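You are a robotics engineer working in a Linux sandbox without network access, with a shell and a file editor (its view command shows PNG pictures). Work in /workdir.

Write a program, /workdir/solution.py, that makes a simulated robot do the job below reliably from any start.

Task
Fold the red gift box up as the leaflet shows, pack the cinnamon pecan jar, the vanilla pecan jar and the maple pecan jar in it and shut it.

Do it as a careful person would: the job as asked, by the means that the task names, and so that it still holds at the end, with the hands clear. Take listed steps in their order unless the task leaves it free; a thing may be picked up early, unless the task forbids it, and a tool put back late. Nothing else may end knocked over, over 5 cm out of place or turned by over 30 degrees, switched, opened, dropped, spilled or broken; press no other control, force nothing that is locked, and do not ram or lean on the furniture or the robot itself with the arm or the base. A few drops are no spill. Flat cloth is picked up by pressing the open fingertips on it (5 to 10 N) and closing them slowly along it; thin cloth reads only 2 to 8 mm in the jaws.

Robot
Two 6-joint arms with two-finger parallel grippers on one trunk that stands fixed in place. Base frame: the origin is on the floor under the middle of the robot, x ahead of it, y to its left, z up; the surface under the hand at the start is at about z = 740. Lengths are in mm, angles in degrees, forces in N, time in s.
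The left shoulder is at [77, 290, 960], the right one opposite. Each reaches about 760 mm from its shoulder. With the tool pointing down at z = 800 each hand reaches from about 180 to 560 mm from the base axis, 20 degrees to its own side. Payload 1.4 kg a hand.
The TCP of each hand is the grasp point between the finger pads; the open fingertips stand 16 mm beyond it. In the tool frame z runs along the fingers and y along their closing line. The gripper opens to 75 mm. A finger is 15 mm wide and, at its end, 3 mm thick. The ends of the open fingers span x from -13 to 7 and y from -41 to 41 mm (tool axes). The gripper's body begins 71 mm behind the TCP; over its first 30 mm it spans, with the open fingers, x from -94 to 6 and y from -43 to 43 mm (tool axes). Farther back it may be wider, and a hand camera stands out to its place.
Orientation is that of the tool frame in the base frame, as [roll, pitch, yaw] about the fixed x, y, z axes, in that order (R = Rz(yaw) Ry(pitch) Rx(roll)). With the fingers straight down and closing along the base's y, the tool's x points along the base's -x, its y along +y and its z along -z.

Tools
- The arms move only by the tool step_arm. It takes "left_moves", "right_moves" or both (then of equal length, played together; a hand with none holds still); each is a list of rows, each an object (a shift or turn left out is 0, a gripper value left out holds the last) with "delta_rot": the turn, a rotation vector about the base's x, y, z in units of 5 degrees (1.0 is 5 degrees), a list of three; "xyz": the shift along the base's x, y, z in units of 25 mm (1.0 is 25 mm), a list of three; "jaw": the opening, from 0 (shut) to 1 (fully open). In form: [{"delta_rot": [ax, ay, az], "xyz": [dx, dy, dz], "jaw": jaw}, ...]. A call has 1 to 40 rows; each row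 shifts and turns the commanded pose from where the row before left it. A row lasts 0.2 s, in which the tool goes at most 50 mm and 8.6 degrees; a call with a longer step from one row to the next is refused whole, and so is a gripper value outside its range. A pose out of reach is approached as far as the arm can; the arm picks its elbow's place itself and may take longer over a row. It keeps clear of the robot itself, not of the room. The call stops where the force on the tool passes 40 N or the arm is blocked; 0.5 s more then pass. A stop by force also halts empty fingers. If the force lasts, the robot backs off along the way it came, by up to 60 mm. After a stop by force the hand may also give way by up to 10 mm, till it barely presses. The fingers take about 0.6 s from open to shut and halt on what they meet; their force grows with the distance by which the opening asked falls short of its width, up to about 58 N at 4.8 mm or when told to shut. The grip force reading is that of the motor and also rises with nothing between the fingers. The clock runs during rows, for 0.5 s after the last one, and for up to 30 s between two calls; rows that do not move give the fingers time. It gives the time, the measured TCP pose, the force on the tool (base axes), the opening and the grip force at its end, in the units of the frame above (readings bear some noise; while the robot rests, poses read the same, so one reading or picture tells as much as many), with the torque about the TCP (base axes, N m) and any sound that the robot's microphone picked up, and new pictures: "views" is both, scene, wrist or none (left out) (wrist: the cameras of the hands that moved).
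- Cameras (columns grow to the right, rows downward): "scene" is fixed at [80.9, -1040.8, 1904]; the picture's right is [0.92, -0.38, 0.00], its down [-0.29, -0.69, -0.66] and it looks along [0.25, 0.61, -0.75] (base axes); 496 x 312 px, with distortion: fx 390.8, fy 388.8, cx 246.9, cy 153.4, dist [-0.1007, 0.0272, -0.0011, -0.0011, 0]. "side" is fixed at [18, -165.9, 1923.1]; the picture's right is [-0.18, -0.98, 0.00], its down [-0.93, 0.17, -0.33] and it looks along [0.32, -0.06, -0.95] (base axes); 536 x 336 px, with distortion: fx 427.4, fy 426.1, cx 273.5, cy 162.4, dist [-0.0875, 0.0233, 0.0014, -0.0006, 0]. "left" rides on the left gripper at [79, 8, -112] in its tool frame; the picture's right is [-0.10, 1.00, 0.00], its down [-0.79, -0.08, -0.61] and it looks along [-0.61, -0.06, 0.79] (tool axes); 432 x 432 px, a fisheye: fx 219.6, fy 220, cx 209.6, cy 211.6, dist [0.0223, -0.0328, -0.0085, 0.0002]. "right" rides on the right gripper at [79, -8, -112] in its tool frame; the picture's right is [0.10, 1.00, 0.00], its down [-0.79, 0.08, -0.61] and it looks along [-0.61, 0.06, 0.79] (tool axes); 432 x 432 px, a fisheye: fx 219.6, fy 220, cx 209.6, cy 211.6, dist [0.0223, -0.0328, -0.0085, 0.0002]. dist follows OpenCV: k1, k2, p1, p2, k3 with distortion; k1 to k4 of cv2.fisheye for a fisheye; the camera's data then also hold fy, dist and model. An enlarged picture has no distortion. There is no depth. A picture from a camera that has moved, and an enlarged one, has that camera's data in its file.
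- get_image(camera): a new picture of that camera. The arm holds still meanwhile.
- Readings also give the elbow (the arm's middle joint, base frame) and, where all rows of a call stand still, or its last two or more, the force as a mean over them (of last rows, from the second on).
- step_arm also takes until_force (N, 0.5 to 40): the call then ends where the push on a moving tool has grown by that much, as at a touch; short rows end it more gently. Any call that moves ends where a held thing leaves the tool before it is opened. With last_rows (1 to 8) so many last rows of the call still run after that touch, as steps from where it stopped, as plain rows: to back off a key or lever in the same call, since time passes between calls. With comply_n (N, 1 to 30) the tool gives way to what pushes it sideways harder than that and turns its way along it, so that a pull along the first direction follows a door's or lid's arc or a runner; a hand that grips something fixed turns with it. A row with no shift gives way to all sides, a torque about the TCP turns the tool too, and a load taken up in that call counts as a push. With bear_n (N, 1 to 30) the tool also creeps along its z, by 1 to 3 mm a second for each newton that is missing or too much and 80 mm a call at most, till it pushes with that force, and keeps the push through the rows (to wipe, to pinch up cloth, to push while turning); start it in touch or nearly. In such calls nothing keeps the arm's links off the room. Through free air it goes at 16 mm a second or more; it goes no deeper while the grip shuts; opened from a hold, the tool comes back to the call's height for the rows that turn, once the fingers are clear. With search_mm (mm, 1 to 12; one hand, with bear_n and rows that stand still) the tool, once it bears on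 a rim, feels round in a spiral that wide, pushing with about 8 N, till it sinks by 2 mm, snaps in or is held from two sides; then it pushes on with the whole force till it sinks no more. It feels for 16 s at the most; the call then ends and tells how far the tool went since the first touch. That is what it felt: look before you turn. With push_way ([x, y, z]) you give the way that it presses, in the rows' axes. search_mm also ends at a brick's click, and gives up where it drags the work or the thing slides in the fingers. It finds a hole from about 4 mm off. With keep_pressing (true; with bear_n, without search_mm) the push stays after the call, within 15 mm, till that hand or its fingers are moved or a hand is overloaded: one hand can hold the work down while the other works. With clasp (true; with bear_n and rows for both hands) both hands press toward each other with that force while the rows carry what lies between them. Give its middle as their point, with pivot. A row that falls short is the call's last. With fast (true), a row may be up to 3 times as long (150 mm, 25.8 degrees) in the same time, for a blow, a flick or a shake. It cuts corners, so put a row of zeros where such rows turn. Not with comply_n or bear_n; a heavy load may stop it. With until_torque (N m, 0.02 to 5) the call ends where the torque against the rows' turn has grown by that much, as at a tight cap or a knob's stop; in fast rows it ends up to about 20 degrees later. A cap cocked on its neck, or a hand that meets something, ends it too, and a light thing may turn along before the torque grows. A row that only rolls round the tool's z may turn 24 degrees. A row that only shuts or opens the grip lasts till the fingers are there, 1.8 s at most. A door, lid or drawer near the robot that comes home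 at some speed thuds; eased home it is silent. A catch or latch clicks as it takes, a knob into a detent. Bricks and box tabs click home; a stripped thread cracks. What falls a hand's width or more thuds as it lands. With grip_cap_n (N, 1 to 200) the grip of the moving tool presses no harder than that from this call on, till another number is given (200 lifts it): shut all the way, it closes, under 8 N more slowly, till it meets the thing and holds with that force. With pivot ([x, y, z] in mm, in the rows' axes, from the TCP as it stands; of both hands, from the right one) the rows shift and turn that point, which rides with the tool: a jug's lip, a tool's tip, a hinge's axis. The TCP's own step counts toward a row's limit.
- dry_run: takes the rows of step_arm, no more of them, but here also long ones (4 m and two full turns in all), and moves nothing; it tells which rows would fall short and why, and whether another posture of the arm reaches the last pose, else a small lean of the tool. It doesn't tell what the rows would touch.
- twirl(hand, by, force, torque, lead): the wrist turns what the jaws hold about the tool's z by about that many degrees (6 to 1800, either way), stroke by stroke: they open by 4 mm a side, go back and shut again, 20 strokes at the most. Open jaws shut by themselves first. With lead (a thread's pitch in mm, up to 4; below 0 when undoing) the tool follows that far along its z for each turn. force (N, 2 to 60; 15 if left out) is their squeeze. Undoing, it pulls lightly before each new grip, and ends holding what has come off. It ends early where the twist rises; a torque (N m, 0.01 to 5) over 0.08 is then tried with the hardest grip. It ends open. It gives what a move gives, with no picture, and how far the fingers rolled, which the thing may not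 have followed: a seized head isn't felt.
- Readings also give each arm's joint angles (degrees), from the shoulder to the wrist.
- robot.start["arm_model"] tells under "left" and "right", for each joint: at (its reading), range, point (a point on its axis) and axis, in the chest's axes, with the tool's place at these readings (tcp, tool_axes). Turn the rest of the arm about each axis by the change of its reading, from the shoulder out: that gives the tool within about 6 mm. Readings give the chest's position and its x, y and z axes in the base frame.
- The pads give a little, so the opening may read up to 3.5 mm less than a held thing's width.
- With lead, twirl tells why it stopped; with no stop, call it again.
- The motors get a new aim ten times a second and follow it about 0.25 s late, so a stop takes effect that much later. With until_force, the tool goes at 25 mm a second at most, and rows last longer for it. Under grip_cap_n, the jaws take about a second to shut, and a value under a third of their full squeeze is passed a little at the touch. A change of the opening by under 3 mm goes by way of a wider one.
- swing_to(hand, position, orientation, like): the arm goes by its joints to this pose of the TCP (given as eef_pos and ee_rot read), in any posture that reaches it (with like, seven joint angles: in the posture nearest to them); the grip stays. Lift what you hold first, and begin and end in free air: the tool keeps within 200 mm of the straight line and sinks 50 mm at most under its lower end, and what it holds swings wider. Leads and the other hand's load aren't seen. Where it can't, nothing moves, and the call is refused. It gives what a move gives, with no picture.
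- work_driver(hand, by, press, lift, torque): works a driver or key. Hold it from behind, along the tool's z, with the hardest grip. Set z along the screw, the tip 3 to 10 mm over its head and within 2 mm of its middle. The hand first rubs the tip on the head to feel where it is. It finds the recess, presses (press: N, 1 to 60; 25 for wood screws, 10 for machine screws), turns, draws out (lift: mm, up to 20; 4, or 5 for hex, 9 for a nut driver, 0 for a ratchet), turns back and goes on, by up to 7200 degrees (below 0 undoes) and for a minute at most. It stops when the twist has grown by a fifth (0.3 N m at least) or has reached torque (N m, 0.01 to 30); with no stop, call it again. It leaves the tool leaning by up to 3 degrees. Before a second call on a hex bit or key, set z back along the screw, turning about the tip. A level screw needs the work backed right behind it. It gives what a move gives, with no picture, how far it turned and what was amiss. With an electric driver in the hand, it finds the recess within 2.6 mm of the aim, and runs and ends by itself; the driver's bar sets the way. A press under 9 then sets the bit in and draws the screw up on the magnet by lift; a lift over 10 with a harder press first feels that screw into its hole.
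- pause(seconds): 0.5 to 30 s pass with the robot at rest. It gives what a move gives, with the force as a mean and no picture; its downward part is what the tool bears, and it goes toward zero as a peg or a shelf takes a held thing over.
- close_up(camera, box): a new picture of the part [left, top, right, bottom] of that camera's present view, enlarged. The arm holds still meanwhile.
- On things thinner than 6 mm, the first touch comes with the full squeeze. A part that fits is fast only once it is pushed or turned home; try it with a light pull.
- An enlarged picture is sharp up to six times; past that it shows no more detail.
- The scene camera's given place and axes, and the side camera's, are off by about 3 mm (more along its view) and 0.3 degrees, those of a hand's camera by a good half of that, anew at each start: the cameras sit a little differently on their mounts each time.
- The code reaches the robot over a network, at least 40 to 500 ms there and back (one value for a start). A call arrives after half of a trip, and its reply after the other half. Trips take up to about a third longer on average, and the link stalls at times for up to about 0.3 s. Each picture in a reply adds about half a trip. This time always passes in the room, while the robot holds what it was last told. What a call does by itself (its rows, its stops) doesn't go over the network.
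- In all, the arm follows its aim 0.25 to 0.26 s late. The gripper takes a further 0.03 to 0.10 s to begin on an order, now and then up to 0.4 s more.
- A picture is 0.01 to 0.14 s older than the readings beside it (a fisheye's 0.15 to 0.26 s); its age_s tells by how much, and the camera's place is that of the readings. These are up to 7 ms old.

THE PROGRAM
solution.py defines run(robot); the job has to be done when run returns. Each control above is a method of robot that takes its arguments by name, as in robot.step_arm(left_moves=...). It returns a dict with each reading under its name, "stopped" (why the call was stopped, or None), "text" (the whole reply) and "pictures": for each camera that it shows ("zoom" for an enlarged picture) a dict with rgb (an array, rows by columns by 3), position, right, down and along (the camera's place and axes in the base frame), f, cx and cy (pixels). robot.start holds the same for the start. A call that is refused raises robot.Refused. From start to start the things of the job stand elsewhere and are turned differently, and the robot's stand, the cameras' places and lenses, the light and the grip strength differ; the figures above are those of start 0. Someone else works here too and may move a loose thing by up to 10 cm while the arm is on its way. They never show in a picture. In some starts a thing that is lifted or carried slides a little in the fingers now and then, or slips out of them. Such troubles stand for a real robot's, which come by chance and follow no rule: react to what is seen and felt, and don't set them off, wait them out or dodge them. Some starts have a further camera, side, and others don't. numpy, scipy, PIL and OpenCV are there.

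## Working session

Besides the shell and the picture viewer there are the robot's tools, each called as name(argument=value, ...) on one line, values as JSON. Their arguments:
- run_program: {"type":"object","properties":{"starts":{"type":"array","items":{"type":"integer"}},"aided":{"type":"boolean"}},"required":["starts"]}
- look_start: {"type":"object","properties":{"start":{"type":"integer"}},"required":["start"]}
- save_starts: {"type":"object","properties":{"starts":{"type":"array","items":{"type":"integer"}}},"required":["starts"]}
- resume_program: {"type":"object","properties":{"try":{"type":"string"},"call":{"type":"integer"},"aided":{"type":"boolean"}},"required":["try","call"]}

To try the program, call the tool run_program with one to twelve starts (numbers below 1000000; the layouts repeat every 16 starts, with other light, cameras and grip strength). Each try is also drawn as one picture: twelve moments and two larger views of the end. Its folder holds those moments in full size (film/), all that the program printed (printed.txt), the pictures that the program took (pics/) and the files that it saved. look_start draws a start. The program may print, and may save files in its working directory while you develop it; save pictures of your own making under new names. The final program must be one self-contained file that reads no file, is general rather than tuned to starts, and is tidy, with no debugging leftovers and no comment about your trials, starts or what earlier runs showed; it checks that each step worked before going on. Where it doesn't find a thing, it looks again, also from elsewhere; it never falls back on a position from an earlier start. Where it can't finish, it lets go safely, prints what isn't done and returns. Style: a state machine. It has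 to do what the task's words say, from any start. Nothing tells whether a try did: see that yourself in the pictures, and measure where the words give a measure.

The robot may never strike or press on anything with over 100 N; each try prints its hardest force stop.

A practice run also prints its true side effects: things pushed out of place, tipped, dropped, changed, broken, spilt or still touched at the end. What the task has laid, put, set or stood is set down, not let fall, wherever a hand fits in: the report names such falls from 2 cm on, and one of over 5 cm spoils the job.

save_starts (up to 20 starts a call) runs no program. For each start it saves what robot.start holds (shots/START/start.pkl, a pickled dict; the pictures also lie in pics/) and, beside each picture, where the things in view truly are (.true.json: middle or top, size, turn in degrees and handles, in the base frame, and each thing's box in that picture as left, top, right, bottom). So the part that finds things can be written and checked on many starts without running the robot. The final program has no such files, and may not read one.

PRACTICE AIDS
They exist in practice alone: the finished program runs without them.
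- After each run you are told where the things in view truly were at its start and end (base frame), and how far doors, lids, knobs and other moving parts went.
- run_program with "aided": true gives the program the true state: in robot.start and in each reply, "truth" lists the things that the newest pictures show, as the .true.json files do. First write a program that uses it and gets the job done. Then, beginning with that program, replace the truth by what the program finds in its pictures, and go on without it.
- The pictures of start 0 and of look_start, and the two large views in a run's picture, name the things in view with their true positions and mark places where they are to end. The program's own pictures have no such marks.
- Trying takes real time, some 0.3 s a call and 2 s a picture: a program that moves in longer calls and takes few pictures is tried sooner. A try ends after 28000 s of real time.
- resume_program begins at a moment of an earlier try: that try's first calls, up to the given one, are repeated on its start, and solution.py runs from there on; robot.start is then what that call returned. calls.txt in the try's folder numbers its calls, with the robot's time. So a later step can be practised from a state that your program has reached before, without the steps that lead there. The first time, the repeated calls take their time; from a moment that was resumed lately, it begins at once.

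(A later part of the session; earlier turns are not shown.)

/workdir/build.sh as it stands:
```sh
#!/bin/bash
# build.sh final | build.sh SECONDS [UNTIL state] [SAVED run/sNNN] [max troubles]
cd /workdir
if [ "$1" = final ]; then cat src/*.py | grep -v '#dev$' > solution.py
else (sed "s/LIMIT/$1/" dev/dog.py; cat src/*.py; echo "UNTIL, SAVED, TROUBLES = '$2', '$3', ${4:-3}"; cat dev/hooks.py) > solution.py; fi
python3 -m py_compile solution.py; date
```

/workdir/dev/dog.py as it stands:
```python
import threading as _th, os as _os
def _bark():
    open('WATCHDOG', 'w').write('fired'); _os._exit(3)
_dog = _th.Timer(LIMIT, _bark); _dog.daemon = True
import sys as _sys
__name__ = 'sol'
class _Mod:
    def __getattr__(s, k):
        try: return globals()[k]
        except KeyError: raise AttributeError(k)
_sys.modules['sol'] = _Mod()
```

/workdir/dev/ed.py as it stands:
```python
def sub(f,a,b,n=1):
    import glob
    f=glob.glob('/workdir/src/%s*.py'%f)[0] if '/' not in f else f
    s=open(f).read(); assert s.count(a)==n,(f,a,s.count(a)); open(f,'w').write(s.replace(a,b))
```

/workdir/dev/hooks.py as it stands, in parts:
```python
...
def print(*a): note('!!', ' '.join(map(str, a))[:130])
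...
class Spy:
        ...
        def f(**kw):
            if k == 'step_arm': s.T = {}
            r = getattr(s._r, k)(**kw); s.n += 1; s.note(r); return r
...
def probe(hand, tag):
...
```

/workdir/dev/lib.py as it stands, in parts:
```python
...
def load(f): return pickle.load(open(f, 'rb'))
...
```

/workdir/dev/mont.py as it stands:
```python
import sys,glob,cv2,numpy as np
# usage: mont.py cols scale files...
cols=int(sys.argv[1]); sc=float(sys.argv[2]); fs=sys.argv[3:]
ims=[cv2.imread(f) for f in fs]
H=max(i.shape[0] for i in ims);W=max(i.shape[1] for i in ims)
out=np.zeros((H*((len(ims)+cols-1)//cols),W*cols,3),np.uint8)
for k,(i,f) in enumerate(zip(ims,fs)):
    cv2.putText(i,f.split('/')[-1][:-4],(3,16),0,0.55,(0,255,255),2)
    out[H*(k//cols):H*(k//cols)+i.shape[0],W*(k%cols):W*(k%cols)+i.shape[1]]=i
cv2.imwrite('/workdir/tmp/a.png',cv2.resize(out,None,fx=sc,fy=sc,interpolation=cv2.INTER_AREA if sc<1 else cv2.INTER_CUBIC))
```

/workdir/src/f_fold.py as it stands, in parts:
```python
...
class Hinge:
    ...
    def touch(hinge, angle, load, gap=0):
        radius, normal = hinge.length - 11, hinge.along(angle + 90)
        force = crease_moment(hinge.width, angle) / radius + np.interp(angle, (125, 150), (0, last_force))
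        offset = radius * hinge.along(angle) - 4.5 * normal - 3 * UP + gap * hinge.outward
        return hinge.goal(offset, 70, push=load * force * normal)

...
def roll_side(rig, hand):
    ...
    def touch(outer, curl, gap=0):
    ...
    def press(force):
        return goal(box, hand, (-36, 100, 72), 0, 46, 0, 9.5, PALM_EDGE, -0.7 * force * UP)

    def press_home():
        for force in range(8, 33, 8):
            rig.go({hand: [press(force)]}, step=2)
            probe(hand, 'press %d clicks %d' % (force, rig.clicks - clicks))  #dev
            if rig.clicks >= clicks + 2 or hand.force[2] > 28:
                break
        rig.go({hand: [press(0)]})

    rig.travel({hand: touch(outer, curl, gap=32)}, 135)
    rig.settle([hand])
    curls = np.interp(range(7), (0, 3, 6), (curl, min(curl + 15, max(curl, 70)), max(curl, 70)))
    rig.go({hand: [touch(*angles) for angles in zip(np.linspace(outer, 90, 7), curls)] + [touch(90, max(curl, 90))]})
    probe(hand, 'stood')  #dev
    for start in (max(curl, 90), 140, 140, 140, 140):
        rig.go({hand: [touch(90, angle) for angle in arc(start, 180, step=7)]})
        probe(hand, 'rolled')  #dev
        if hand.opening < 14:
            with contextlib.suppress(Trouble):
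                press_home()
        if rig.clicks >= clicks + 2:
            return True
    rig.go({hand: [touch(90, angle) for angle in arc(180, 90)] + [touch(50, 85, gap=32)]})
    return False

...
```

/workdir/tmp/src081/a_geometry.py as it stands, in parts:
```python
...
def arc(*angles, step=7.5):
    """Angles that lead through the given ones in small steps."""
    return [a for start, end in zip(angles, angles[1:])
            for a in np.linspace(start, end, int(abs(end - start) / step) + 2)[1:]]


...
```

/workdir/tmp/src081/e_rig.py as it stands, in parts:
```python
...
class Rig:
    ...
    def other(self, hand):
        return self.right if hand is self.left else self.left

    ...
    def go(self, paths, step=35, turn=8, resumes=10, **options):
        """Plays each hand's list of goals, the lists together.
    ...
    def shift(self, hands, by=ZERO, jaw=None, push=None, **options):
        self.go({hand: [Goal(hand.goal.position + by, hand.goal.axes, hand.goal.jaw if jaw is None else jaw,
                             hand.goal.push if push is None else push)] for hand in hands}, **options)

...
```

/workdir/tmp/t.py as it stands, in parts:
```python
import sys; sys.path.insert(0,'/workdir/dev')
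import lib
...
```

View /workdir/tmp/a.png

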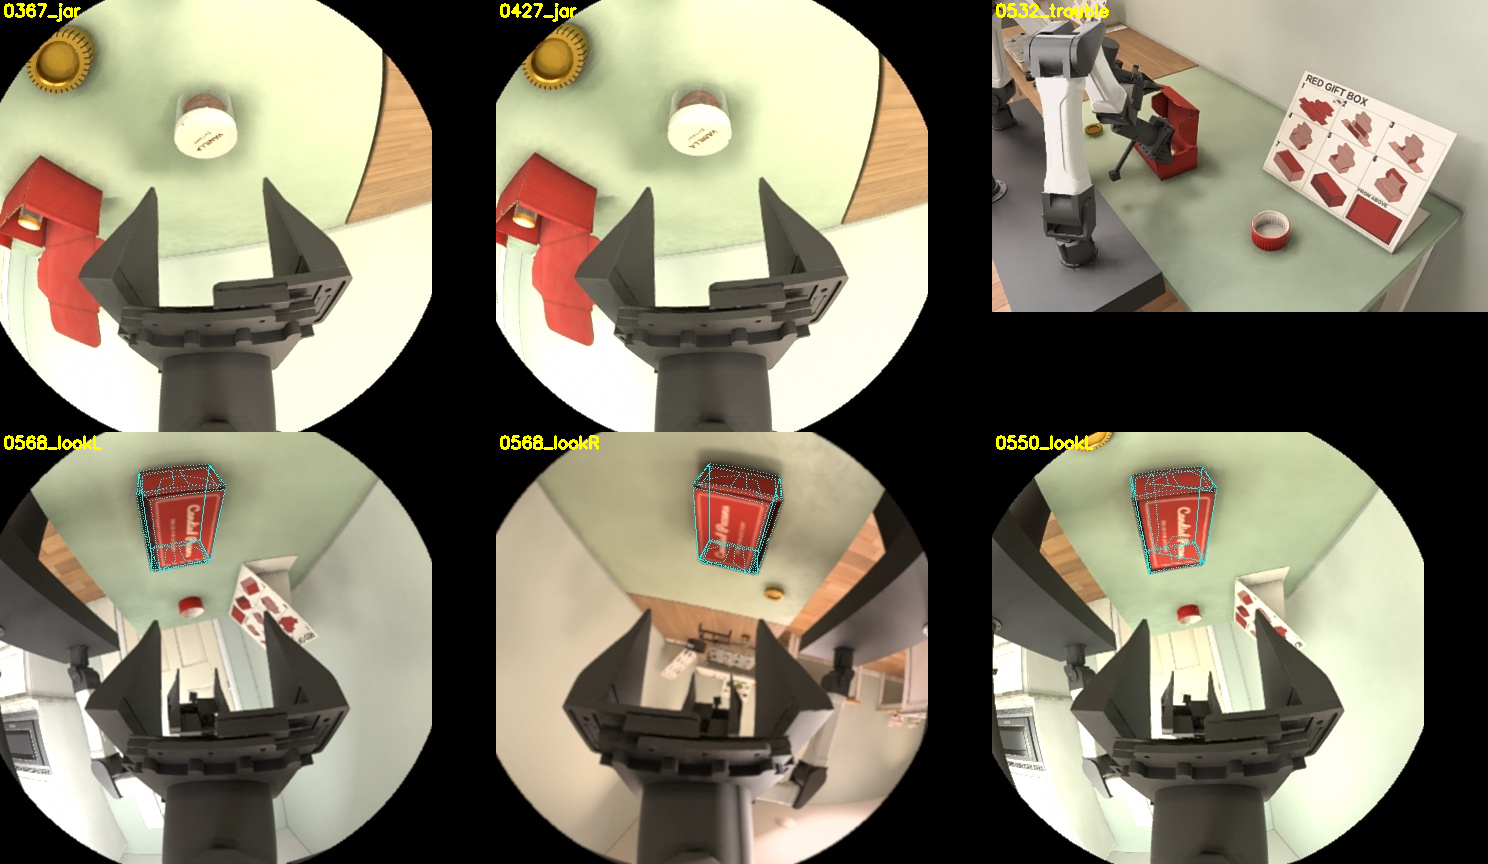

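```bash
cd /workdir && python3 dev/mont.py 4 1 runs/083_start52/{0331_lookL,0335_stood,0338_rolled,0372_press-32-clicks-0}.jpg; python3 - <<'E'
import glob,pickle,re
for d in sorted(glob.glob('/workdir/runs/08[12]_*')):
    L=open(d+'/log.txt').read(); n=int(re.search(r'(\d+) stood \| L',L)[1]); f=[f for f in sorted(glob.glob(d+'/*_fit.pkl')) if int(f.split('/')[-1][:4])<n][-1]
    A=pickle.load(open(f,'rb'))[-1]; print(d[-2:], len(re.findall(r'rolled \| L',L)), {k:round(v) for k,v in A.items() if k in ('front','back') or 'ear' in k}, re.search('grip right ears (.*)',L)[1])
E
```

```text
16 2 {'front_earR': 89, 'back_earR': 89, 'front_earL': 86, 'back_earL': 90} | R 0,-101,13 e -1,-1,-1 F -2,-2,4 o2.1
17 1 {'front_earR': 90, 'back_earR': 90, 'front_earL': 81, 'back_earL': 90} | R 3,-101,14 e 2,-1,0 F -4,-1,5 o2.1
18 1 {'front_earR': 89, 'back_earR': 89, 'front_earL': 85, 'back_earL': 92, 'front': 91} | R 0,-99,12 e -1,1,-2 F -2,-1,6 o2.6
19 1 {'front_earR': 90, 'back_earR': 90, 'front_earL': 83, 'back_earL': 89} | R 0,-99,12 e -1,1,-2 F 2,2,6 o2.1
21 2 {'front_earR': 90, 'back_earR': 90, 'front_earL': 84, 'back_earL': 89} | R 3,-99,13 e 2,1,-1 F -3,-2,6 o2.8
22 3 {'front_earR': 89, 'back_earR': 88, 'front_earL': 82, 'back_earL': 90} | R 2,-99,15 e 1,1,1 F -2,-2,7 o2.1
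24 2 {'front_earR': 89, 'back_earR': 89, 'front_earL': 80, 'back_earL': 89, 'front': 86} | R 3,-100,14 e 2,0,0 F -3,1,6 o2.6
27 1 {'front_earR': 90, 'back_earR': 90, 'front_earL': 82, 'back_earL': 90} | R 3,-99,17 e 2,1,3 F -4,-2,5 o2.2
29 2 {'front_earR': 88, 'back_earR': 88, 'front_earL': 87, 'back_earL': 90} | R -2,-102,14 e -3,-2,0 F 0,0,4 o3.0
30 1 {'front_earR': 90, 'back_earR': 90, 'front_earL': 83, 'back_earL': 90} | R 3,-99,14 e 2,1,0 F -3,-2,6 o2.0
33 1 {'front_earR': 90, 'back_earR': 89, 'front_earL': 82, 'back_earL': 90} | R 3,-101,15 e 2,-1,1 F -3,-1,9 o2.0
44 1 {'front_earR': 89, 'back_earR': 89, 'front_earL': 83, 'back_earL': 90} | R 1,-102,13 e 0,-2,-1 F -3,-1,5 o2.4
48 1 {'front_earR': 89, 'back_earR': 89, 'front_earL': 82, 'back_earL': 90} | R 0,-101,13 e -1,-1,-1 F -4,-1,6 o2.1
52 3 {'front_earR': 89, 'back_earR': 89, 'front_earL': 87, 'back_earL': 92} | R -1,-101,12 e -2,-1,-2 F -3,-2,2 o2.2
53 2 {'front_earR': 90, 'back_earR': 90, 'front_earL': 81, 'back_earL': 89} | R 1,-99,16 e 0,1,2 F -5,-1,15 o2.8
55 1 {'front_earR': 90, 'back_earR': 90, 'front_earL': 80, 'back_earL': 88} | R 3,-100,13 e 2,0,-1 F -5,-3,6 o2.4
57 1 {'front_earR': 90, 'back_earR': 90, 'front_earL': 81, 'back_earL': 92} | R 2,-98,16 e 1,2,2 F -3,-2,10 o2.8
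58 1 {'front_earR': 90, 'back_earR': 90, 'front_earL': 81, 'back_earL': 90} | R 2,-99,15 e 1,1,1 F 0,1,12 o2.1
60 2 {'front_earR': 89, 'back_earR': 90, 'front_earL': 88, 'back_earL': 91} | R 0,-100,13 e -1,0,-1 F -2,-1,0 o2.2
63 1 {'front_earR': 89, 'back_earR': 89, 'front_earL': 83, 'back_earL': 90} | R 1,-100,13 e 0,0,-1 F -1,1,9 o1.8
67 1 {'front_earR': 90, 'back_earR': 90, 'front_earL': 84, 'back_earL': 90} | R 0,-100,14 e -1,0,0 F 1,1,7 o1.9
70 1 {'front_earR': 90, 'back_earR': 90, 'front_earL': 83, 'back_earL': 89} | R 1,-99,15 e 0,1,1 F -4,-2,3 o1.9
72 2 {'front_earR': 90, 'back_earR': 90, 'front_earL': 82, 'back_earL': 91} | R 2,-100,13 e 1,0,-1 F -3,-1,8 o2.2
75 2 {'front_earR': 92, 'back_earR': 92, 'front_earL': 82, 'back_earL': 90} | R 2,-98,18 e 1,2,4 F -9,-3,18 o2.7
```

View /workdir/tmp/a.png

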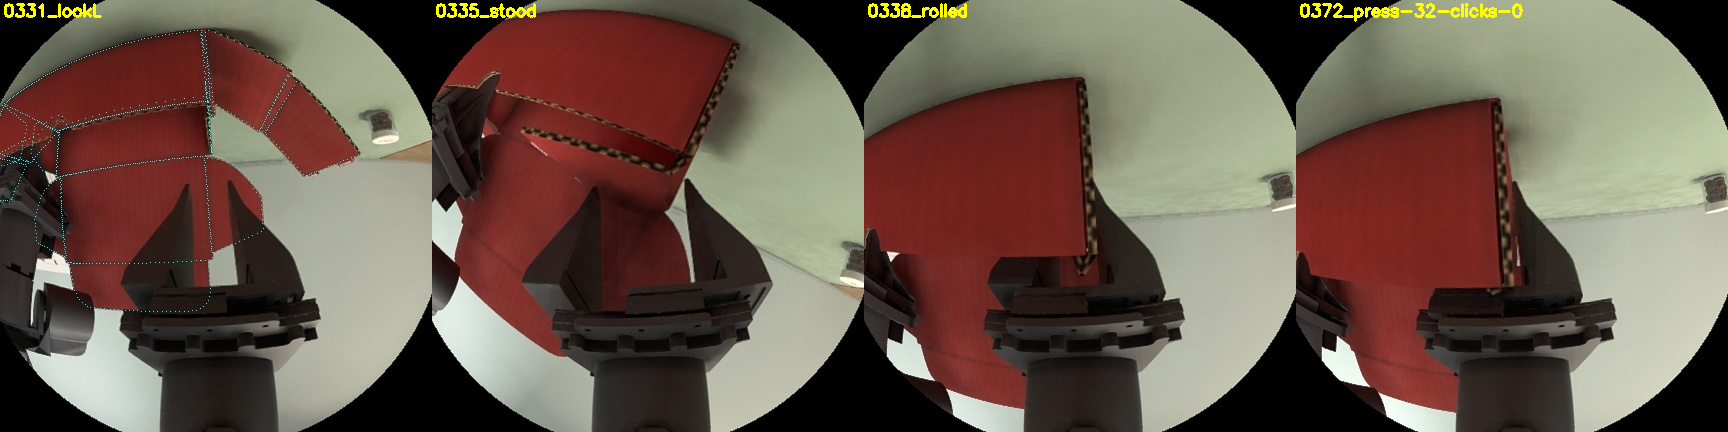

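```bash
cd /workdir && python3 - <<'E'
import sys,re; sys.path.insert(0,'/workdir/dev')
from ed import sub
sub('f', """        for force in range(8, 33, 8):
            rig.go({hand: [press(force)]}, step=2)
            probe(hand, 'press %d clicks %d' % (force, rig.clicks - clicks))  #dev
            if rig.clicks >= clicks + 2 or hand.force[2] > 28:
                break
        rig.go({hand: [press(0)]})
""", """        rig.shift([rig.other(hand)], grip_cap_n=8)
        for force in range(8, 33, 8):
            rig.go({hand: [press(force)]}, step=2)
            probe(hand, 'press %d clicks %d' % (force, rig.clicks - clicks))  #dev
            if hand.force[2] > 28:
                break
        rig.go({hand: [press(0)]})
        probe(hand, 'eased')  #dev
""")
sub('f', """        rig.go({hand: [touch(90, angle) for angle in arc(start, 180, step=7)]})
""", """        for c in (105, 120, 135, 150) if start < 140 else (): rig.go({hand: [touch(90, angle) for angle in arc(start, c, step=7)]}); start = c; probe(hand, 'c%d' % c)  #dev
        rig.go({hand: [touch(90, angle) for angle in arc(start, 180, step=7)]})
""")
E
./build.sh 1500 pack_jars 082_start52/s306 2
```

```text
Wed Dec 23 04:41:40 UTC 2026
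```

resume_program(try="082_start52", call=306, aided=true)

```text
start 52: the program ran to its end; ended at 936 s after 702 calls; force stops 0; side effects: gift box left inner is still touched; picture: runs/084_start52/film.png
truly, at the start (base frame, mm): red gift box middle [312.0, 64.0, 741.0], turned -91.0 degrees; cinnamon pecan jar middle [411.0, 401.0, 761.0], turned 44.0 degrees; red gift box inside top [316.0, 64.0, 743.0], turned -91.0 degrees; vanilla pecan jar middle [394.0, 294.0, 761.0], turned -68.0 degrees; maple pecan jar middle [328.0, -422.0, 761.0], turned -39.0 degrees; red gift box left outer wall middle [315.0, 200.0, 741.0], turned to -0.0 degrees (shut 90.0, open 0.0); red gift box left wall top middle [316.0, 236.0, 741.0], turned to 0.0 degrees (shut 90.0, open 0.0); red gift box left inner wall middle [316.0, 271.0, 741.0], turned to 0.0 degrees (shut 90.0, open 0.0); red gift box left back ear middle [402.0, 187.0, 741.0], turned to 0.0 degrees (shut 90.0, open 0.0); red gift box right outer wall middle [309.0, -72.0, 741.0], turned to -0.0 degrees (shut 90.0, open 0.0); red gift box right front ear middle [222.0, -59.0, 741.0], turned to -0.0 degrees (shut 90.0, open 0.0); red gift box right wall top middle [308.0, -108.0, 741.0], turned to 0.0 degrees (shut 90.0, open 0.0); red gift box left front ear middle [227.0, 191.0, 741.0], turned to -0.0 degrees (shut 90.0, open 0.0); red gift box right inner wall middle [307.0, -143.0, 741.0], turned to 0.0 degrees (shut 90.0, open 0.0); red gift box right back ear middle [397.0, -63.0, 741.0], turned to 0.0 degrees (shut 90.0, open 0.0); red gift box left lid wing middle [491.0, 176.0, 741.0], turned to 0.0 degrees (shut 90.0, open 0.0)
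truly, at the end (base frame, mm): red gift box middle [423.0, -6.0, 741.0], turned -86.0 degrees; cinnamon pecan jar middle [403.0, 455.0, 761.0], turned 54.0 degrees; red gift box inside top [427.0, -6.0, 743.0], turned -86.0 degrees; vanilla pecan jar middle [511.0, 355.0, 761.0], turned -58.0 degrees; maple pecan jar middle [328.0, -422.0, 761.0], turned -39.0 degrees; red gift box left inner wall middle [416.0, 94.0, 812.0], turned to 64.1 degrees (shut 90.0, open 0.0); red gift box left wall top middle [414.0, 126.0, 803.0], turned to 41.6 degrees (shut 90.0, open 0.0); red gift box left back ear middle [476.0, 96.0, 781.0], turned to 95.5 degrees (shut 90.0, open 0.0); red gift box left outer wall middle [415.0, 112.0, 770.0], turned to 62.3 degrees (shut 90.0, open 0.0); red gift box left front ear middle [384.0, 93.0, 773.0], turned to 86.6 degrees (shut 90.0, open 0.0); red gift box left lid wing middle [554.0, 120.0, 828.0], turned to 0.8 degrees (shut 90.0, open 0.0); red gift box back wall middle [502.0, 0.0, 765.0], turned to 46.2 degrees (shut 90.0, open 0.0); red gift box front wall middle [366.0, -10.0, 774.0], turned to 88.1 degrees (shut 90.0, open 0.0); red gift box lid middle [563.0, 4.0, 828.0], turned to -0.8 degrees (shut 90.0, open 0.0); red gift box tuck flap middle [622.0, 8.0, 887.0], turned to 0.0 degrees (shut 90.0, open 0.0); red gift box right back ear middle [491.0, -101.0, 781.0], turned to 90.8 degrees (shut 90.0, open 0.0)
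truly, parts that move: red gift box left outer wall turns from 90 (shut) to 0 (open) degrees: -0 at the start, -0 to 90.6 on the way, 62.3 at the end; red gift box left wall top turns from 90 (shut) to 0 (open) degrees: 0 at the start, -1 to 81.4 on the way, 41.6 at the end; red gift box left inner wall turns from 90 (shut) to 0 (open) degrees: 0 at the start, 0 to 126 on the way, 64.1 at the end; red gift box left back ear turns from 90 (shut) to 0 (open) degrees: 0 at the start, 0 to 95.5 on the way, 95.5 at the end; red gift box right outer wall turns from 90 (shut) to 0 (open) degrees: -0 at the start, -0.9 to 90.4 on the way, 3 at the end; red gift box right front ear turns from 90 (shut) to 0 (open) degrees: -0 at the start, -0 to 90.5 on the way, 81.6 at the end; red gift box right wall top turns from 90 (shut) to 0 (open) degrees: 0 at the start, 0 to 43.7 on the way, 15.1 at the end; red gift box left front ear turns from 90 (shut) to 0 (open) degrees: -0 at the start, -0 to 90.1 on the way, 86.6 at the end
```

```bash
cd /workdir; cut -c1-170 runs/084*/log.txt | grep -v "held thing" | sed 's/ @[-0-9,]*//; s/outer.=90 //'
```

```text
# 307 lock_left t=433 real=0
  310 aim  err -2,2,0 R156/0.96(2,0,-2) L268/0.99(0,-2,0) 
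  315 grip right back ear | R 99,-99,31 e 2,1,3 F -4,-4,1 o2.0
  318 grip left back ear | L 55,100,48 e -2,0,-1 F 1,0,0 o1.9
  324 look 425,1,-1 err -2,2,1 L145/0.99(0,-1,-2) R229/0.93(-1,2,1) feR=87/82
  329 grip right ears | R -1,-102,12 e -2,-2,-2 F -1,1,3 o2.3
  332 look 424,1,-2 err 0,2,1 L154/0.99(2,2,-1) 
  337 stood topL=32 innerL=54 | L 23,77,63 e 3,-1,5 F -2,1,4 o58.7
  340 c105 topL=34 innerL=66 | L 23,77,51 e 3,-2,5 F -1,0,6 o58.9
  344 c120 topL=30 innerL=87 | L 23,75,40 e 3,-4,6 F 1,0,2 o57.3
  347 c135 topL=30 innerL=104 | L 20,77,31 e 0,-5,3 F 2,-1,3 o49.7
  350 c150 topL=31 innerL=119 | L 19,83,26 e -1,-4,3 F -2,2,1 o33.7
  353 rolled outerL=91 topL=53 innerL=126 | L 19,95,24 e -1,-5,1 F 1,-2,-1 o10.0
  359 press 8 clicks 0 topL=68 innerL=112 | L 24,97,14 e -7,-3,-2 F -9,0,15 o9.5
  362 press 16 clicks 0 topL=68 innerL=111 | L 23,98,13 e -8,-2,-3 F -3,-3,20 o9.4
  365 press 24 clicks 0 topL=69 innerL=111 | L 19,99,10 e -12,-1,-6 F -1,-3,22 o9.5
  368 press 32 clicks 0 topL=69 innerL=110 | L 17,100,7 e -14,0,-8 F 0,-3,24 o9.5
  371 eased topL=69 innerL=110 | L 26,97,17 e -4,-3,1 F -3,1,10 o9.8
  374 rolled topL=60 innerL=119 | L 19,97,22 e -1,-3,0 F 0,-3,1 o9.2
  378 press 8 clicks 0 topL=75 innerL=105 | L 23,98,14 e -8,-2,-2 F -4,1,14 o9.3
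  381 press 16 clicks 0 topL=77 innerL=103 | L 22,97,12 e -9,-3,-4 F -1,-1,18 o9.3
   > 382 heard: click, click
  384 press 24 clicks 2 topL=80 innerL=100 | L 18,98,9 e -13,-2,-7 F -2,0,23 o9.3
  387 press 32 clicks 2 topL=81 innerL=100 | L 15,99,6 e -15,-1,-10 F 6,-4,25 o9.3
  390 eased topL=81 innerL=99 | L 24,97,14 e -6,-3,-2 F -6,2,9 o9.4
  396 look 421,-3,-3 err -3,1,0 L366/0.96(1,1,0) R281/0.86(-1,0,0) front=91 back=82
# 396 lock_left t=510 real=118
# 396 lock_right t=510 real=118
  399 aim  err -3,1,0 L170/0.98(0,0,-2) 
  406 look 427,-1,0 err -5,3,1 L123/0.98(-1,0,0) R296/0.86(-2,1,-1) 
  413 stood topR=24 innerR=63 | R 26,-79,65 e 6,0,6 F -4,-4,6 o58.9
  416 c105 topR=24 innerR=82 | R 23,-79,48 e 3,0,3 F 1,-1,3 o58.9
  419 c120 outerR=86 topR=20 innerR=107 | R 22,-80,34 e 2,0,-1 F 0,-1,2 o55.0
  422 c135 back=83 outerR=88 topR=19 innerR=119 | R 21,-82,28 e 1,0,0 F 1,1,2 o49.8
  425 c150 back=83 topR=20 innerR=132 | R 21,-86,24 e 1,1,1 F -2,0,1 o33.1
  428 rolled back=83 topR=36 innerR=128 | R 23,-94,25 e 3,6,2 F 1,3,0 o21.4
  431 rolled front=91 topR=41 innerR=127 | R 22,-94,23 e 2,5,0 F 1,2,1 o19.4
  434 rolled front=91 topR=43 innerR=127 | R 21,-95,23 e 1,5,1 F 3,3,1 o18.6
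  437 rolled front=91 topR=44 innerR=126 | R 22,-95,23 e 2,5,1 F 1,1,0 o17.4
  440 rolled front=91 topR=43 innerR=127 | R 21,-95,23 e 1,4,0 F -1,-1,0 o18.2
  stays 0.7564610450858329 0.8085266930767779
  450 stood outerR=62 topR=26 innerR=91 | R 45,-68,86 e 25,11,32 F -2,-1,12 o58.1
  453 c105 outerR=72 topR=26 innerR=90 | R 45,-62,83 e 25,17,38 F -6,-3,15 o57.9
  456 c120 outerR=74 topR=26 innerR=90 | R 50,-56,79 e 30,23,45 F -7,-3,17 o54.0
  459 c135 outerR=74 topR=26 innerR=90 | R 55,-55,73 e 35,27,46 F -10,-3,22 o45.6
  462 c150 back=90 topR=26 innerR=90 | R 59,-57,69 e 39,30,46 F -6,3,18 o35.6
  465 rolled outerR=72 topR=26 innerR=90 | R 62,-66,66 e 42,33,43 F 0,4,12 o10.0
  469 press 8 clicks 0 back=87 outerR=70 topR=25 innerR=91 | R 65,-68,58 e 34,32,42 F -12,0,28 o10.0
  472 eased back=88 outerR=71 topR=25 innerR=91 | R 70,-67,63 e 39,33,47 F -12,2,24 o10.0
  475 rolled outerR=69 topR=25 innerR=91 | R 64,-70,67 e 44,29,44 F 1,3,12 o9.9
  479 press 8 clicks 0 back=87 outerR=70 topR=25 innerR=92 | R 67,-71,58 e 36,29,42 F -11,-1,27 o9.5
  482 press 16 clicks 0 back=87 outerR=70 topR=25 innerR=92 | R 65,-71,55 e 34,29,39 F -8,-1,32 o9.5
  485 eased back=87 outerR=70 topR=25 innerR=92 | R 72,-70,64 e 41,30,48 F -13,0,24 o9.5
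  488 rolled outerR=68 topR=24 innerR=92 | R 65,-72,67 e 45,27,44 F 5,3,9 o8.8
  492 press 8 clicks 0 back=87 outerR=70 topR=24 innerR=92 | R 67,-73,58 e 36,27,42 F -12,-1,28 o8.9
  495 press 16 clicks 0 back=87 outerR=70 topR=24 innerR=92 | R 65,-73,55 e 34,27,39 F -7,-2,30 o8.9
  498 eased back=87 outerR=70 topR=24 innerR=92 | R 71,-71,64 e 40,29,48 F -10,-1,22 o8.9
  501 rolled outerR=68 topR=24 innerR=92 | R 65,-73,66 e 45,26,44 F 1,1,13 o8.9
  505 press 8 clicks 0 back=86 outerR=68 topR=24 innerR=92 | R 66,-75,58 e 35,25,42 F -11,0,27 o8.5
  508 press 16 clicks 0 back=86 outerR=69 topR=24 innerR=92 | R 65,-76,55 e 34,24,39 F -9,0,30 o8.5
  511 eased back=87 outerR=69 topR=24 innerR=92 | R 73,-73,64 e 42,27,48 F -10,-1,24 o8.5
  514 rolled outerR=66 topR=24 innerR=93 | R 66,-76,66 e 46,24,44 F 1,1,12 o9.8
  518 press 8 clicks 0 back=86 outerR=67 topR=24 innerR=93 | R 68,-76,58 e 38,24,42 F -12,-2,27 o9.9
  521 press 16 clicks 0 back=86 outerR=68 topR=24 innerR=93 | R 67,-77,55 e 36,23,39 F -9,0,29 o9.9
  524 eased back=86 outerR=68 topR=24 innerR=93 | R 75,-74,63 e 44,26,48 F -11,-2,24 o9.9
  stays 0.691726799798624 0.8048330256754489
  533 stood outerR=76 topR=26 innerR=89 | R 43,-63,82 e 23,16,37 F -6,-1,15 o58.2
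  536 c105 outerR=76 topR=26 innerR=89 | R 42,-62,82 e 22,17,36 F -6,-2,13 o58.2
  539 c120 outerR=77 topR=26 innerR=89 | R 47,-58,78 e 27,21,44 F -6,-4,18 o54.4
  542 c135 back=91 topR=25 innerR=89 | R 51,-58,72 e 31,24,45 F -10,-3,22 o45.0
  545 c150 outerR=78 topR=25 innerR=89 | R 54,-60,68 e 34,27,45 F -6,0,16 o32.5
  548 rolled back=89 outerR=77 topR=25 innerR=90 | R 58,-68,64 e 38,32,42 F -5,2,16 o9.4
  552 press 8 clicks 0 back=89 outerR=77 topR=24 innerR=91 | R 59,-69,57 e 29,31,41 F -13,1,27 o9.4
  555 press 16 clicks 0 back=89 outerR=77 topR=23 innerR=91 | R 58,-69,54 e 27,31,38 F -9,2,28 o9.3
  558 eased back=89 outerR=77 topR=23 innerR=91 | R 66,-67,63 e 35,33,47 F -9,1,20 o9.4
  561 rolled back=88 outerR=75 topR=23 innerR=92 | R 58,-70,66 e 38,29,43 F 0,5,13 o12.7
  565 press 8 clicks 0 back=88 outerR=76 topR=23 innerR=92 | R 62,-71,57 e 31,29,41 F -11,0,26 o9.4
  568 press 16 clicks 0 back=88 outerR=75 topR=23 innerR=92 | R 60,-71,55 e 29,29,39 F -4,2,25 o9.0
  571 press 24 clicks 0 back=88 outerR=75 topR=23 innerR=92 | R 59,-71,53 e 28,29,37 F -5,1,28 o9.0
  574 press 32 clicks 0 back=83 outerR=45 topR=22 innerR=88 | R 58,-71,52 e 27,29,36 F 2,4,29 o8.9
  577 eased back=82 outerR=41 innerR=86 | R 109,-44,84 e 79,56,68 F -5,-1,2 o9.8
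  580 rolled front=91 back=82 innerR=74 | R 106,-43,96 e 86,56,74 F 0,1,-4 o13.2
  584 press 8 clicks 0 front=91 back=82 innerR=74 | R 106,-48,86 e 75,52,70 F -1,-1,1 o10.5
  587 press 16 clicks 0 back=82 outerR=40 innerR=74 | R 90,-57,71 e 60,43,55 F -1,0,-2 o10.3
  590 press 24 clicks 0 back=82 outerR=39 innerR=75 | R 76,-63,63 e 45,37,47 F 2,2,-2 o10.3
  593 press 32 clicks 0 back=82 outerR=34 innerR=82 | R 60,-70,51 e 29,30,36 F 1,2,-1 o10.3
  596 eased back=82 innerR=85 | R 109,-46,81 e 78,54,65 F -6,-2,2 o10.3
  599 rolled front=91 back=82 innerR=74 | R 102,-44,92 e 82,55,70 F -1,2,0 o12.4
  603 press 8 clicks 0 front=91 back=82 innerR=74 | R 102,-46,82 e 71,54,66 F -4,0,1 o8.8
  606 press 16 clicks 0 back=82 outerR=40 innerR=74 | R 90,-56,72 e 59,44,56 F 2,3,-2 o8.8
  609 press 24 clicks 0 back=82 innerR=76 | R 76,-63,63 e 46,37,47 F 3,2,-2 o8.9
  612 press 32 clicks 0 back=82 outerR=34 innerR=81 | R 61,-71,52 e 30,29,36 F 2,2,-1 o8.9
  615 eased back=82 outerR=40 innerR=75 | R 110,-44,82 e 79,56,66 F -8,-3,2 o8.9
  618 rolled front=91 back=82 innerR=73 | R 104,-44,93 e 84,56,70 F 0,1,0 o15.3
  stays 0.6742009789807083 0.6996832709473078
  !! locking the right wall: the tabs did not go home
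# 621 lock_right t=678 real=476
  624 trouble | L -13,96,63 e 12,-4,9 F 0,1,1 o9.7 | R 58,-120,259 e 88,55,79 F -4,-1,-2 o75.0
  631 look 443,-6,1 err -1,1,0 L311/0.93(1,-1,-2) R126/0.92(0,0,0) outerR=-16 innerR=41/73
  634 aim  err -1,1,0 L156/0.95(3,-1,2) 
  641 look 425,-2,0 err -6,0,0 L115/0.95(-2,0,-2) R100/0.90(1,0,0) 
  648 stood front=91 back=82 innerR=81 | R 64,-65,97 e 44,14,38 F -4,-2,3 o59.5
  651 c105 back=82 innerR=92 | R 64,-64,86 e 44,15,41 F -2,-1,5 o59.3
  654 c120 back=82 innerR=97 | R 65,-62,78 e 45,18,43 F -3,-1,6 o55.6
  657 c135 back=82 innerR=97 | R 65,-62,71 e 45,20,44 F -6,-2,7 o46.7
  660 c150 back=82 outerR=33 innerR=98 | R 64,-67,65 e 44,21,41 F -3,0,3 o34.2
  663 rolled outerR=27 topR=23 innerR=93 | R 66,-82,59 e 46,18,37 F 2,2,1 o9.0
  667 press 8 clicks 0 outerR=14 topR=25 innerR=100 | R 61,-88,43 e 31,12,27 F 1,1,3 o9.0
  670 press 16 clicks 0 outerR=17 topR=20 innerR=73 | R 47,-95,31 e 16,5,16 F 3,1,-2 o9.0
  673 press 24 clicks 0 outerR=16 topR=19 innerR=70 | R 33,-100,22 e 2,0,6 F 2,-1,-1 o9.0
  676 press 32 clicks 0 outerR=16 topR=19 innerR=69 | R 30,-102,21 e 0,-2,5 F 5,2,1 o9.0
  679 eased outerR=18 topR=19 innerR=69 | R 68,-86,45 e 37,14,29 F 1,1,0 o9.0
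  682 rolled outerR=18 topR=19 innerR=69 | R 62,-84,56 e 42,15,33 F 1,0,-2 o9.9
  686 press 8 clicks 0 outerR=19 topR=19 innerR=69 | R 58,-89,40 e 27,11,24 F -2,-1,2 o9.9
  689 press 16 clicks 0 outerR=19 topR=19 innerR=69 | R 45,-94,30 e 15,6,14 F -1,0,1 o9.8
  692 press 24 clicks 0 outerR=16 topR=19 innerR=69 | R 32,-100,21 e 2,0,5 F 4,0,2 o9.9
  695 press 32 clicks 0 outerR=16 topR=19 innerR=69 | R 28,-103,20 e -2,-3,4 F 3,1,2 o9.9
  698 eased outerR=16 topR=19 innerR=69 | R 67,-87,44 e 36,13,28 F -4,-1,1 o9.9
  701 rolled back=81 outerR=16 innerR=69 | R 62,-82,56 e 42,18,34 F 2,1,-2 o8.2
  705 press 8 clicks 0 outerR=17 topR=19 innerR=69 | R 60,-89,41 e 29,11,25 F 0,1,2 o8.2
  708 press 16 clicks 0 outerR=17 topR=19 innerR=69 | R 46,-96,29 e 15,4,14 F 1,0,0 o8.2
  711 press 24 clicks 0 outerR=15 topR=19 innerR=69 | R 32,-102,21 e 1,-2,5 F 0,-1,-1 o8.1
  714 press 32 clicks 0 outerR=15 topR=19 innerR=69 | R 24,-105,20 e -6,-5,4 F 4,2,2 o8.1
  717 eased outerR=16 topR=19 innerR=69 | R 66,-86,47 e 35,14,31 F -2,0,0 o8.2
  720 rolled back=81 outerR=16 innerR=69 | R 61,-84,56 e 41,16,33 F 2,1,-2 o10.3
  724 press 8 clicks 0 outerR=17 topR=19 innerR=69 | R 58,-89,39 e 28,11,23 F -1,0,3 o10.3
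  727 press 16 clicks 0 outerR=17 topR=19 innerR=69 | R 44,-94,29 e 14,6,13 F 2,1,-2 o10.3
  730 press 24 clicks 0 outerR=15 topR=19 innerR=70 | R 33,-99,21 e 2,1,5 F 4,1,0 o10.3
  733 press 32 clicks 0 outerR=16 topR=19 innerR=69 | R 27,-102,19 e -4,-2,3 F 2,1,3 o10.3
  736 eased outerR=16 topR=19 innerR=69 | R 67,-85,46 e 36,15,30 F -5,-2,1 o10.3
  739 rolled outerR=16 topR=19 innerR=69 | R 61,-85,56 e 41,14,33 F 2,1,-2 o8.7
  743 press 8 clicks 0 outerR=17 topR=19 innerR=69 | R 58,-89,40 e 27,11,24 F 0,0,1 o8.6
  746 press 16 clicks 0 outerR=17 topR=19 innerR=69 | R 43,-95,28 e 13,5,12 F 1,1,0 o8.6
  749 press 24 clicks 0 outerR=15 topR=19 innerR=69 | R 30,-103,21 e -1,-3,6 F 0,1,0 o8.6
  752 press 32 clicks 0 outerR=15 topR=19 innerR=69 | R 27,-105,20 e -4,-5,4 F 1,0,4 o8.6
  755 eased outerR=15 topR=19 innerR=69 | R 66,-87,46 e 35,13,30 F -5,-3,2 o8.6
  stays 0.7075573065902578 0.8135744985673352
  765 stood outerR=22 topR=32 innerR=120 | R 22,-80,60 e 2,-1,1 F -1,-1,3 o59.1
  768 c105 outerR=21 topR=35 innerR=135 | R 19,-79,41 e -1,-1,-4 F -1,0,2 o59.1
  771 c120 back=81 outerR=21 topR=34 innerR=139 | R 20,-78,35 e 0,1,0 F -2,0,1 o55.0
  774 c135 back=81 outerR=21 topR=33 innerR=139 | R 19,-79,27 e -1,3,0 F -2,0,2 o46.4
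  777 c150 back=81 outerR=18 topR=31 innerR=135 | R 21,-81,23 e 1,6,0 F -2,0,0 o33.6
  780 rolled front=90 outerR=9 topR=27 innerR=122 | R 24,-93,23 e 4,7,1 F 0,2,0 o9.7
  784 press 8 clicks 0 front=90 outerR=1 topR=28 innerR=126 | R 23,-94,13 e -8,6,-3 F -6,0,11 o9.6
  787 press 16 clicks 0 front=90 outerR=1 topR=28 innerR=126 | R 22,-94,11 e -9,6,-5 F -3,0,17 o9.6
  790 press 24 clicks 0 front=90 outerR=0 topR=28 innerR=126 | R 19,-94,10 e -12,6,-6 F 2,1,15 o9.5
  793 press 32 clicks 0 front=90 outerR=0 topR=26 innerR=128 | R 15,-94,7 e -16,6,-9 F 4,0,17 o9.7
  796 eased front=90 outerR=0 topR=25 innerR=122 | R 30,-95,17 e 0,5,2 F -2,2,4 o9.6
  799 rolled front=90 outerR=2 topR=23 innerR=100 | R 24,-97,23 e 4,2,0 F 3,0,0 o10.3
  803 press 8 clicks 0 front=90 outerR=0 topR=17 innerR=114 | R 28,-98,14 e -3,2,-2 F 0,2,6 o8.7
  806 press 16 clicks 0 front=90 outerR=0 topR=17 innerR=114 | R 26,-97,12 e -5,3,-4 F 1,1,10 o8.7
  809 press 24 clicks 0 front=90 outerR=0 topR=18 innerR=114 | R 21,-98,10 e -10,2,-6 F 5,0,10 o8.7
  812 press 32 clicks 0 front=90 outerR=0 topR=18 innerR=113 | R 18,-99,7 e -13,1,-8 F 8,1,16 o9.0
  815 eased front=90 outerR=0 topR=19 innerR=112 | R 30,-97,16 e 0,3,0 F -4,-1,3 o9.0
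  818 rolled front=90 outerR=12 topR=19 innerR=81 | R 21,-98,22 e 1,2,-1 F 2,1,-1 o9.6
  822 press 8 clicks 0 front=90 outerR=5 topR=21 innerR=89 | R 25,-96,13 e -6,4,-3 F -3,-1,7 o9.4
  825 press 16 clicks 0 front=90 outerR=6 topR=21 innerR=88 | R 23,-95,11 e -8,5,-5 F -5,-3,17 o9.4
  828 press 24 clicks 0 front=90 outerR=5 topR=21 innerR=89 | R 19,-96,9 e -12,4,-7 F 2,0,17 o9.3
  831 press 32 clicks 0 front=90 outerR=6 topR=21 innerR=88 | R 16,-98,5 e -15,2,-11 F 3,-2,24 o9.5
  834 eased front=90 outerR=6 topR=21 innerR=88 | R 32,-98,17 e 1,2,1 F -2,-1,0 o9.4
  837 rolled front=90 outerR=11 topR=19 innerR=79 | R 21,-96,22 e 1,3,-1 F 1,1,-3 o9.2
  841 press 8 clicks 0 front=90 outerR=4 topR=20 innerR=87 | R 24,-96,12 e -7,4,-4 F -4,0,13 o9.3
  844 press 16 clicks 0 front=90 outerR=4 topR=20 innerR=87 | R 23,-96,11 e -8,4,-5 F 0,1,11 o9.3
  847 press 24 clicks 0 front=90 outerR=4 topR=20 innerR=87 | R 19,-97,9 e -12,3,-7 F 2,1,14 o9.3
  850 press 32 clicks 0 front=90 outerR=4 topR=20 innerR=86 | R 16,-98,6 e -15,2,-10 F 3,0,20 o9.3
  853 eased front=90 outerR=5 topR=20 innerR=86 | R 33,-96,16 e 2,4,0 F -2,0,1 o9.2
  856 rolled front=90 outerR=11 topR=19 innerR=77 | R 21,-96,22 e 1,4,-1 F 2,3,-2 o9.9
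  860 press 8 clicks 0 front=90 outerR=10 topR=19 innerR=77 | R 26,-95,12 e -5,5,-3 F -5,0,13 o9.5
  863 press 16 clicks 0 front=90 outerR=10 topR=19 innerR=77 | R 25,-95,12 e -6,5,-4 F 2,1,12 o9.5
  866 press 24 clicks 0 front=90 outerR=10 topR=19 innerR=76 | R 21,-94,9 e -10,6,-6 F 1,-1,17 o9.5
  869 press 32 clicks 0 front=90 outerR=10 topR=19 innerR=76 | R 18,-95,7 e -13,5,-9 F 6,1,18 o9.6
  872 eased front=90 outerR=11 topR=19 innerR=75 | R 30,-95,15 e -1,5,-1 F -2,0,0 o9.3
  stays 0.7391383716684922 0.8382621394669587
  881 stood outerR=15 topR=29 innerR=119 | R 20,-80,60 e 0,-1,2 F -2,-2,2 o58.3
  884 c105 outerR=7 topR=30 innerR=131 | R 18,-80,44 e -2,-1,-2 F -1,0,3 o58.2
  887 c120 back=81 outerR=7 topR=32 innerR=136 | R 18,-78,34 e -2,1,-1 F -3,-1,2 o55.4
  890 c135 back=81 outerR=5 topR=30 innerR=133 | R 18,-79,27 e -2,3,0 F -2,-1,1 o46.6
  893 c150 back=81 outerR=0 topR=26 innerR=117 | R 21,-83,25 e 1,4,2 F 2,1,-1 o33.9
  896 rolled front=90 outerR=4 topR=24 innerR=102 | R 23,-95,24 e 3,5,1 F 1,1,-1 o8.7
  900 press 8 clicks 0 front=90 outerR=0 topR=18 innerR=114 | R 25,-95,15 e -5,5,-1 F -3,2,10 o9.0
  903 press 16 clicks 0 front=90 outerR=0 topR=16 innerR=116 | R 24,-95,14 e -7,5,-2 F 1,3,8 o9.0
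  906 press 24 clicks 0 front=90 outerR=0 topR=15 innerR=117 | R 22,-96,11 e -9,4,-5 F 3,3,10 o9.0
  909 press 32 clicks 0 front=90 outerR=0 topR=12 innerR=120 | R 17,-96,7 e -14,4,-8 F 7,4,15 o8.7
  912 eased front=90 outerR=-1 topR=14 innerR=119 | R 28,-96,15 e -3,4,0 F -4,1,7 o9.3
  915 rolled front=90 outerR=11 topR=21 innerR=81 | R 21,-97,23 e 1,3,1 F 2,1,-2 o9.0
  919 press 8 clicks 0 front=90 outerR=5 topR=21 innerR=89 | R 23,-95,12 e -7,5,-4 F -5,-2,10 o9.7
  922 press 16 clicks 0 front=90 outerR=5 topR=21 innerR=89 | R 22,-95,10 e -9,5,-5 F -2,-1,17 o9.6
  925 press 24 clicks 0 front=91 outerR=5 topR=21 innerR=89 | R 19,-94,9 e -12,6,-7 F 1,0,16 o9.6
  928 press 32 clicks 0 front=91 outerR=6 topR=21 innerR=88 | R 15,-97,6 e -16,3,-9 F 7,1,15 o9.6
  931 eased front=91 outerR=5 topR=21 innerR=89 | R 28,-95,15 e -3,5,-1 F -4,-1,2 o9.1
  934 rolled front=91 outerR=11 topR=20 innerR=80 | R 20,-94,22 e 0,5,-1 F 1,1,-1 o9.8
  938 press 8 clicks 0 front=91 outerR=4 topR=20 innerR=87 | R 22,-96,12 e -9,4,-4 F -3,-1,11 o9.3
  941 press 16 clicks 0 front=91 outerR=4 topR=20 innerR=87 | R 21,-95,11 e -10,5,-5 F -2,-1,14 o9.3
  944 press 24 clicks 0 front=91 outerR=4 topR=20 innerR=88 | R 18,-95,9 e -13,5,-7 F 1,1,17 o9.3
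  947 press 32 clicks 0 front=91 outerR=4 topR=20 innerR=87 | R 14,-97,6 e -16,3,-10 F 2,0,20 o9.3
  950 eased front=91 outerR=4 topR=20 innerR=88 | R 28,-94,15 e -3,6,-1 F -1,3,1 o9.3
  953 rolled front=91 outerR=11 topR=19 innerR=79 | R 19,-94,22 e -1,5,-1 F 1,2,-2 o8.8
  957 press 8 clicks 0 front=91 outerR=8 topR=19 innerR=79 | R 24,-94,13 e -7,6,-3 F -2,2,9 o9.1
  960 press 16 clicks 0 front=91 outerR=8 topR=19 innerR=78 | R 22,-93,11 e -9,7,-5 F -1,0,13 o9.1
  963 press 24 clicks 0 front=91 outerR=8 topR=19 innerR=78 | R 19,-93,9 e -12,7,-7 F 4,2,12 o9.1
  966 press 32 clicks 0 front=91 outerR=9 topR=19 innerR=77 | R 15,-95,7 e -16,5,-9 F 8,3,12 o9.1
  969 eased front=91 outerR=10 topR=19 innerR=76 | R 29,-96,16 e -2,4,1 F -1,2,0 o9.0
  972 rolled front=91 outerR=11 topR=19 innerR=76 | R 20,-94,23 e 0,5,0 F 2,2,-1 o10.1
  976 press 8 clicks 0 front=91 outerR=11 topR=19 innerR=76 | R 21,-95,12 e -9,5,-4 F -6,0,13 o9.5
  979 press 16 clicks 0 front=91 outerR=11 topR=19 innerR=76 | R 21,-95,11 e -10,5,-5 F 0,1,12 o9.5
  982 press 24 clicks 0 front=91 outerR=11 topR=19 innerR=76 | R 17,-94,9 e -14,6,-7 F 2,1,16 o9.5
  985 press 32 clicks 0 front=91 outerR=11 topR=19 innerR=76 | R 14,-96,6 e -17,4,-10 F 4,-1,21 o9.5
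  988 eased front=91 outerR=11 topR=19 innerR=75 | R 28,-95,15 e -3,5,-1 F -3,0,2 o9.5
  stays 0.7391622462044998 0.8331809036034388
  !! locking the right wall: the tabs did not go home
# 991 lock_right t=920 real=1106
  994 trouble | L -23,103,56 e -1,1,2 F 0,0,0 o8.1 | R -32,-172,184 e -2,3,4 F -3,-1,-2 o75.1
   > 999 right hand OOR: row 11 (row 11: joint 4 at its end (1 is at the shoulder); short by 7.0 mm and 4.0 degrees)
  1002 look 483,6,3 err 60,12,-1 L69/0.64(1,-2,6) R19/0.54BAD outerL=91/52 innerL=94/18 beL=89/81 outerR=17 innerR=24/65
  1005 aim  err 60,12,-1 L19/0.53BAD back=81/46 outerL=90/62 innerL=94/20 beL=89/95
  !! locking the right wall: the box is not where it was
# 1005 lock_right t=935 real=1126
  1008 trouble | L -31,98,90 e 1,-2,6 F -1,0,3 o35.8 | R 1,-110,351 e 75,45,66 F -3,0,-2 o75.1
# END stopped t=935 real=1129 cpu=13
```

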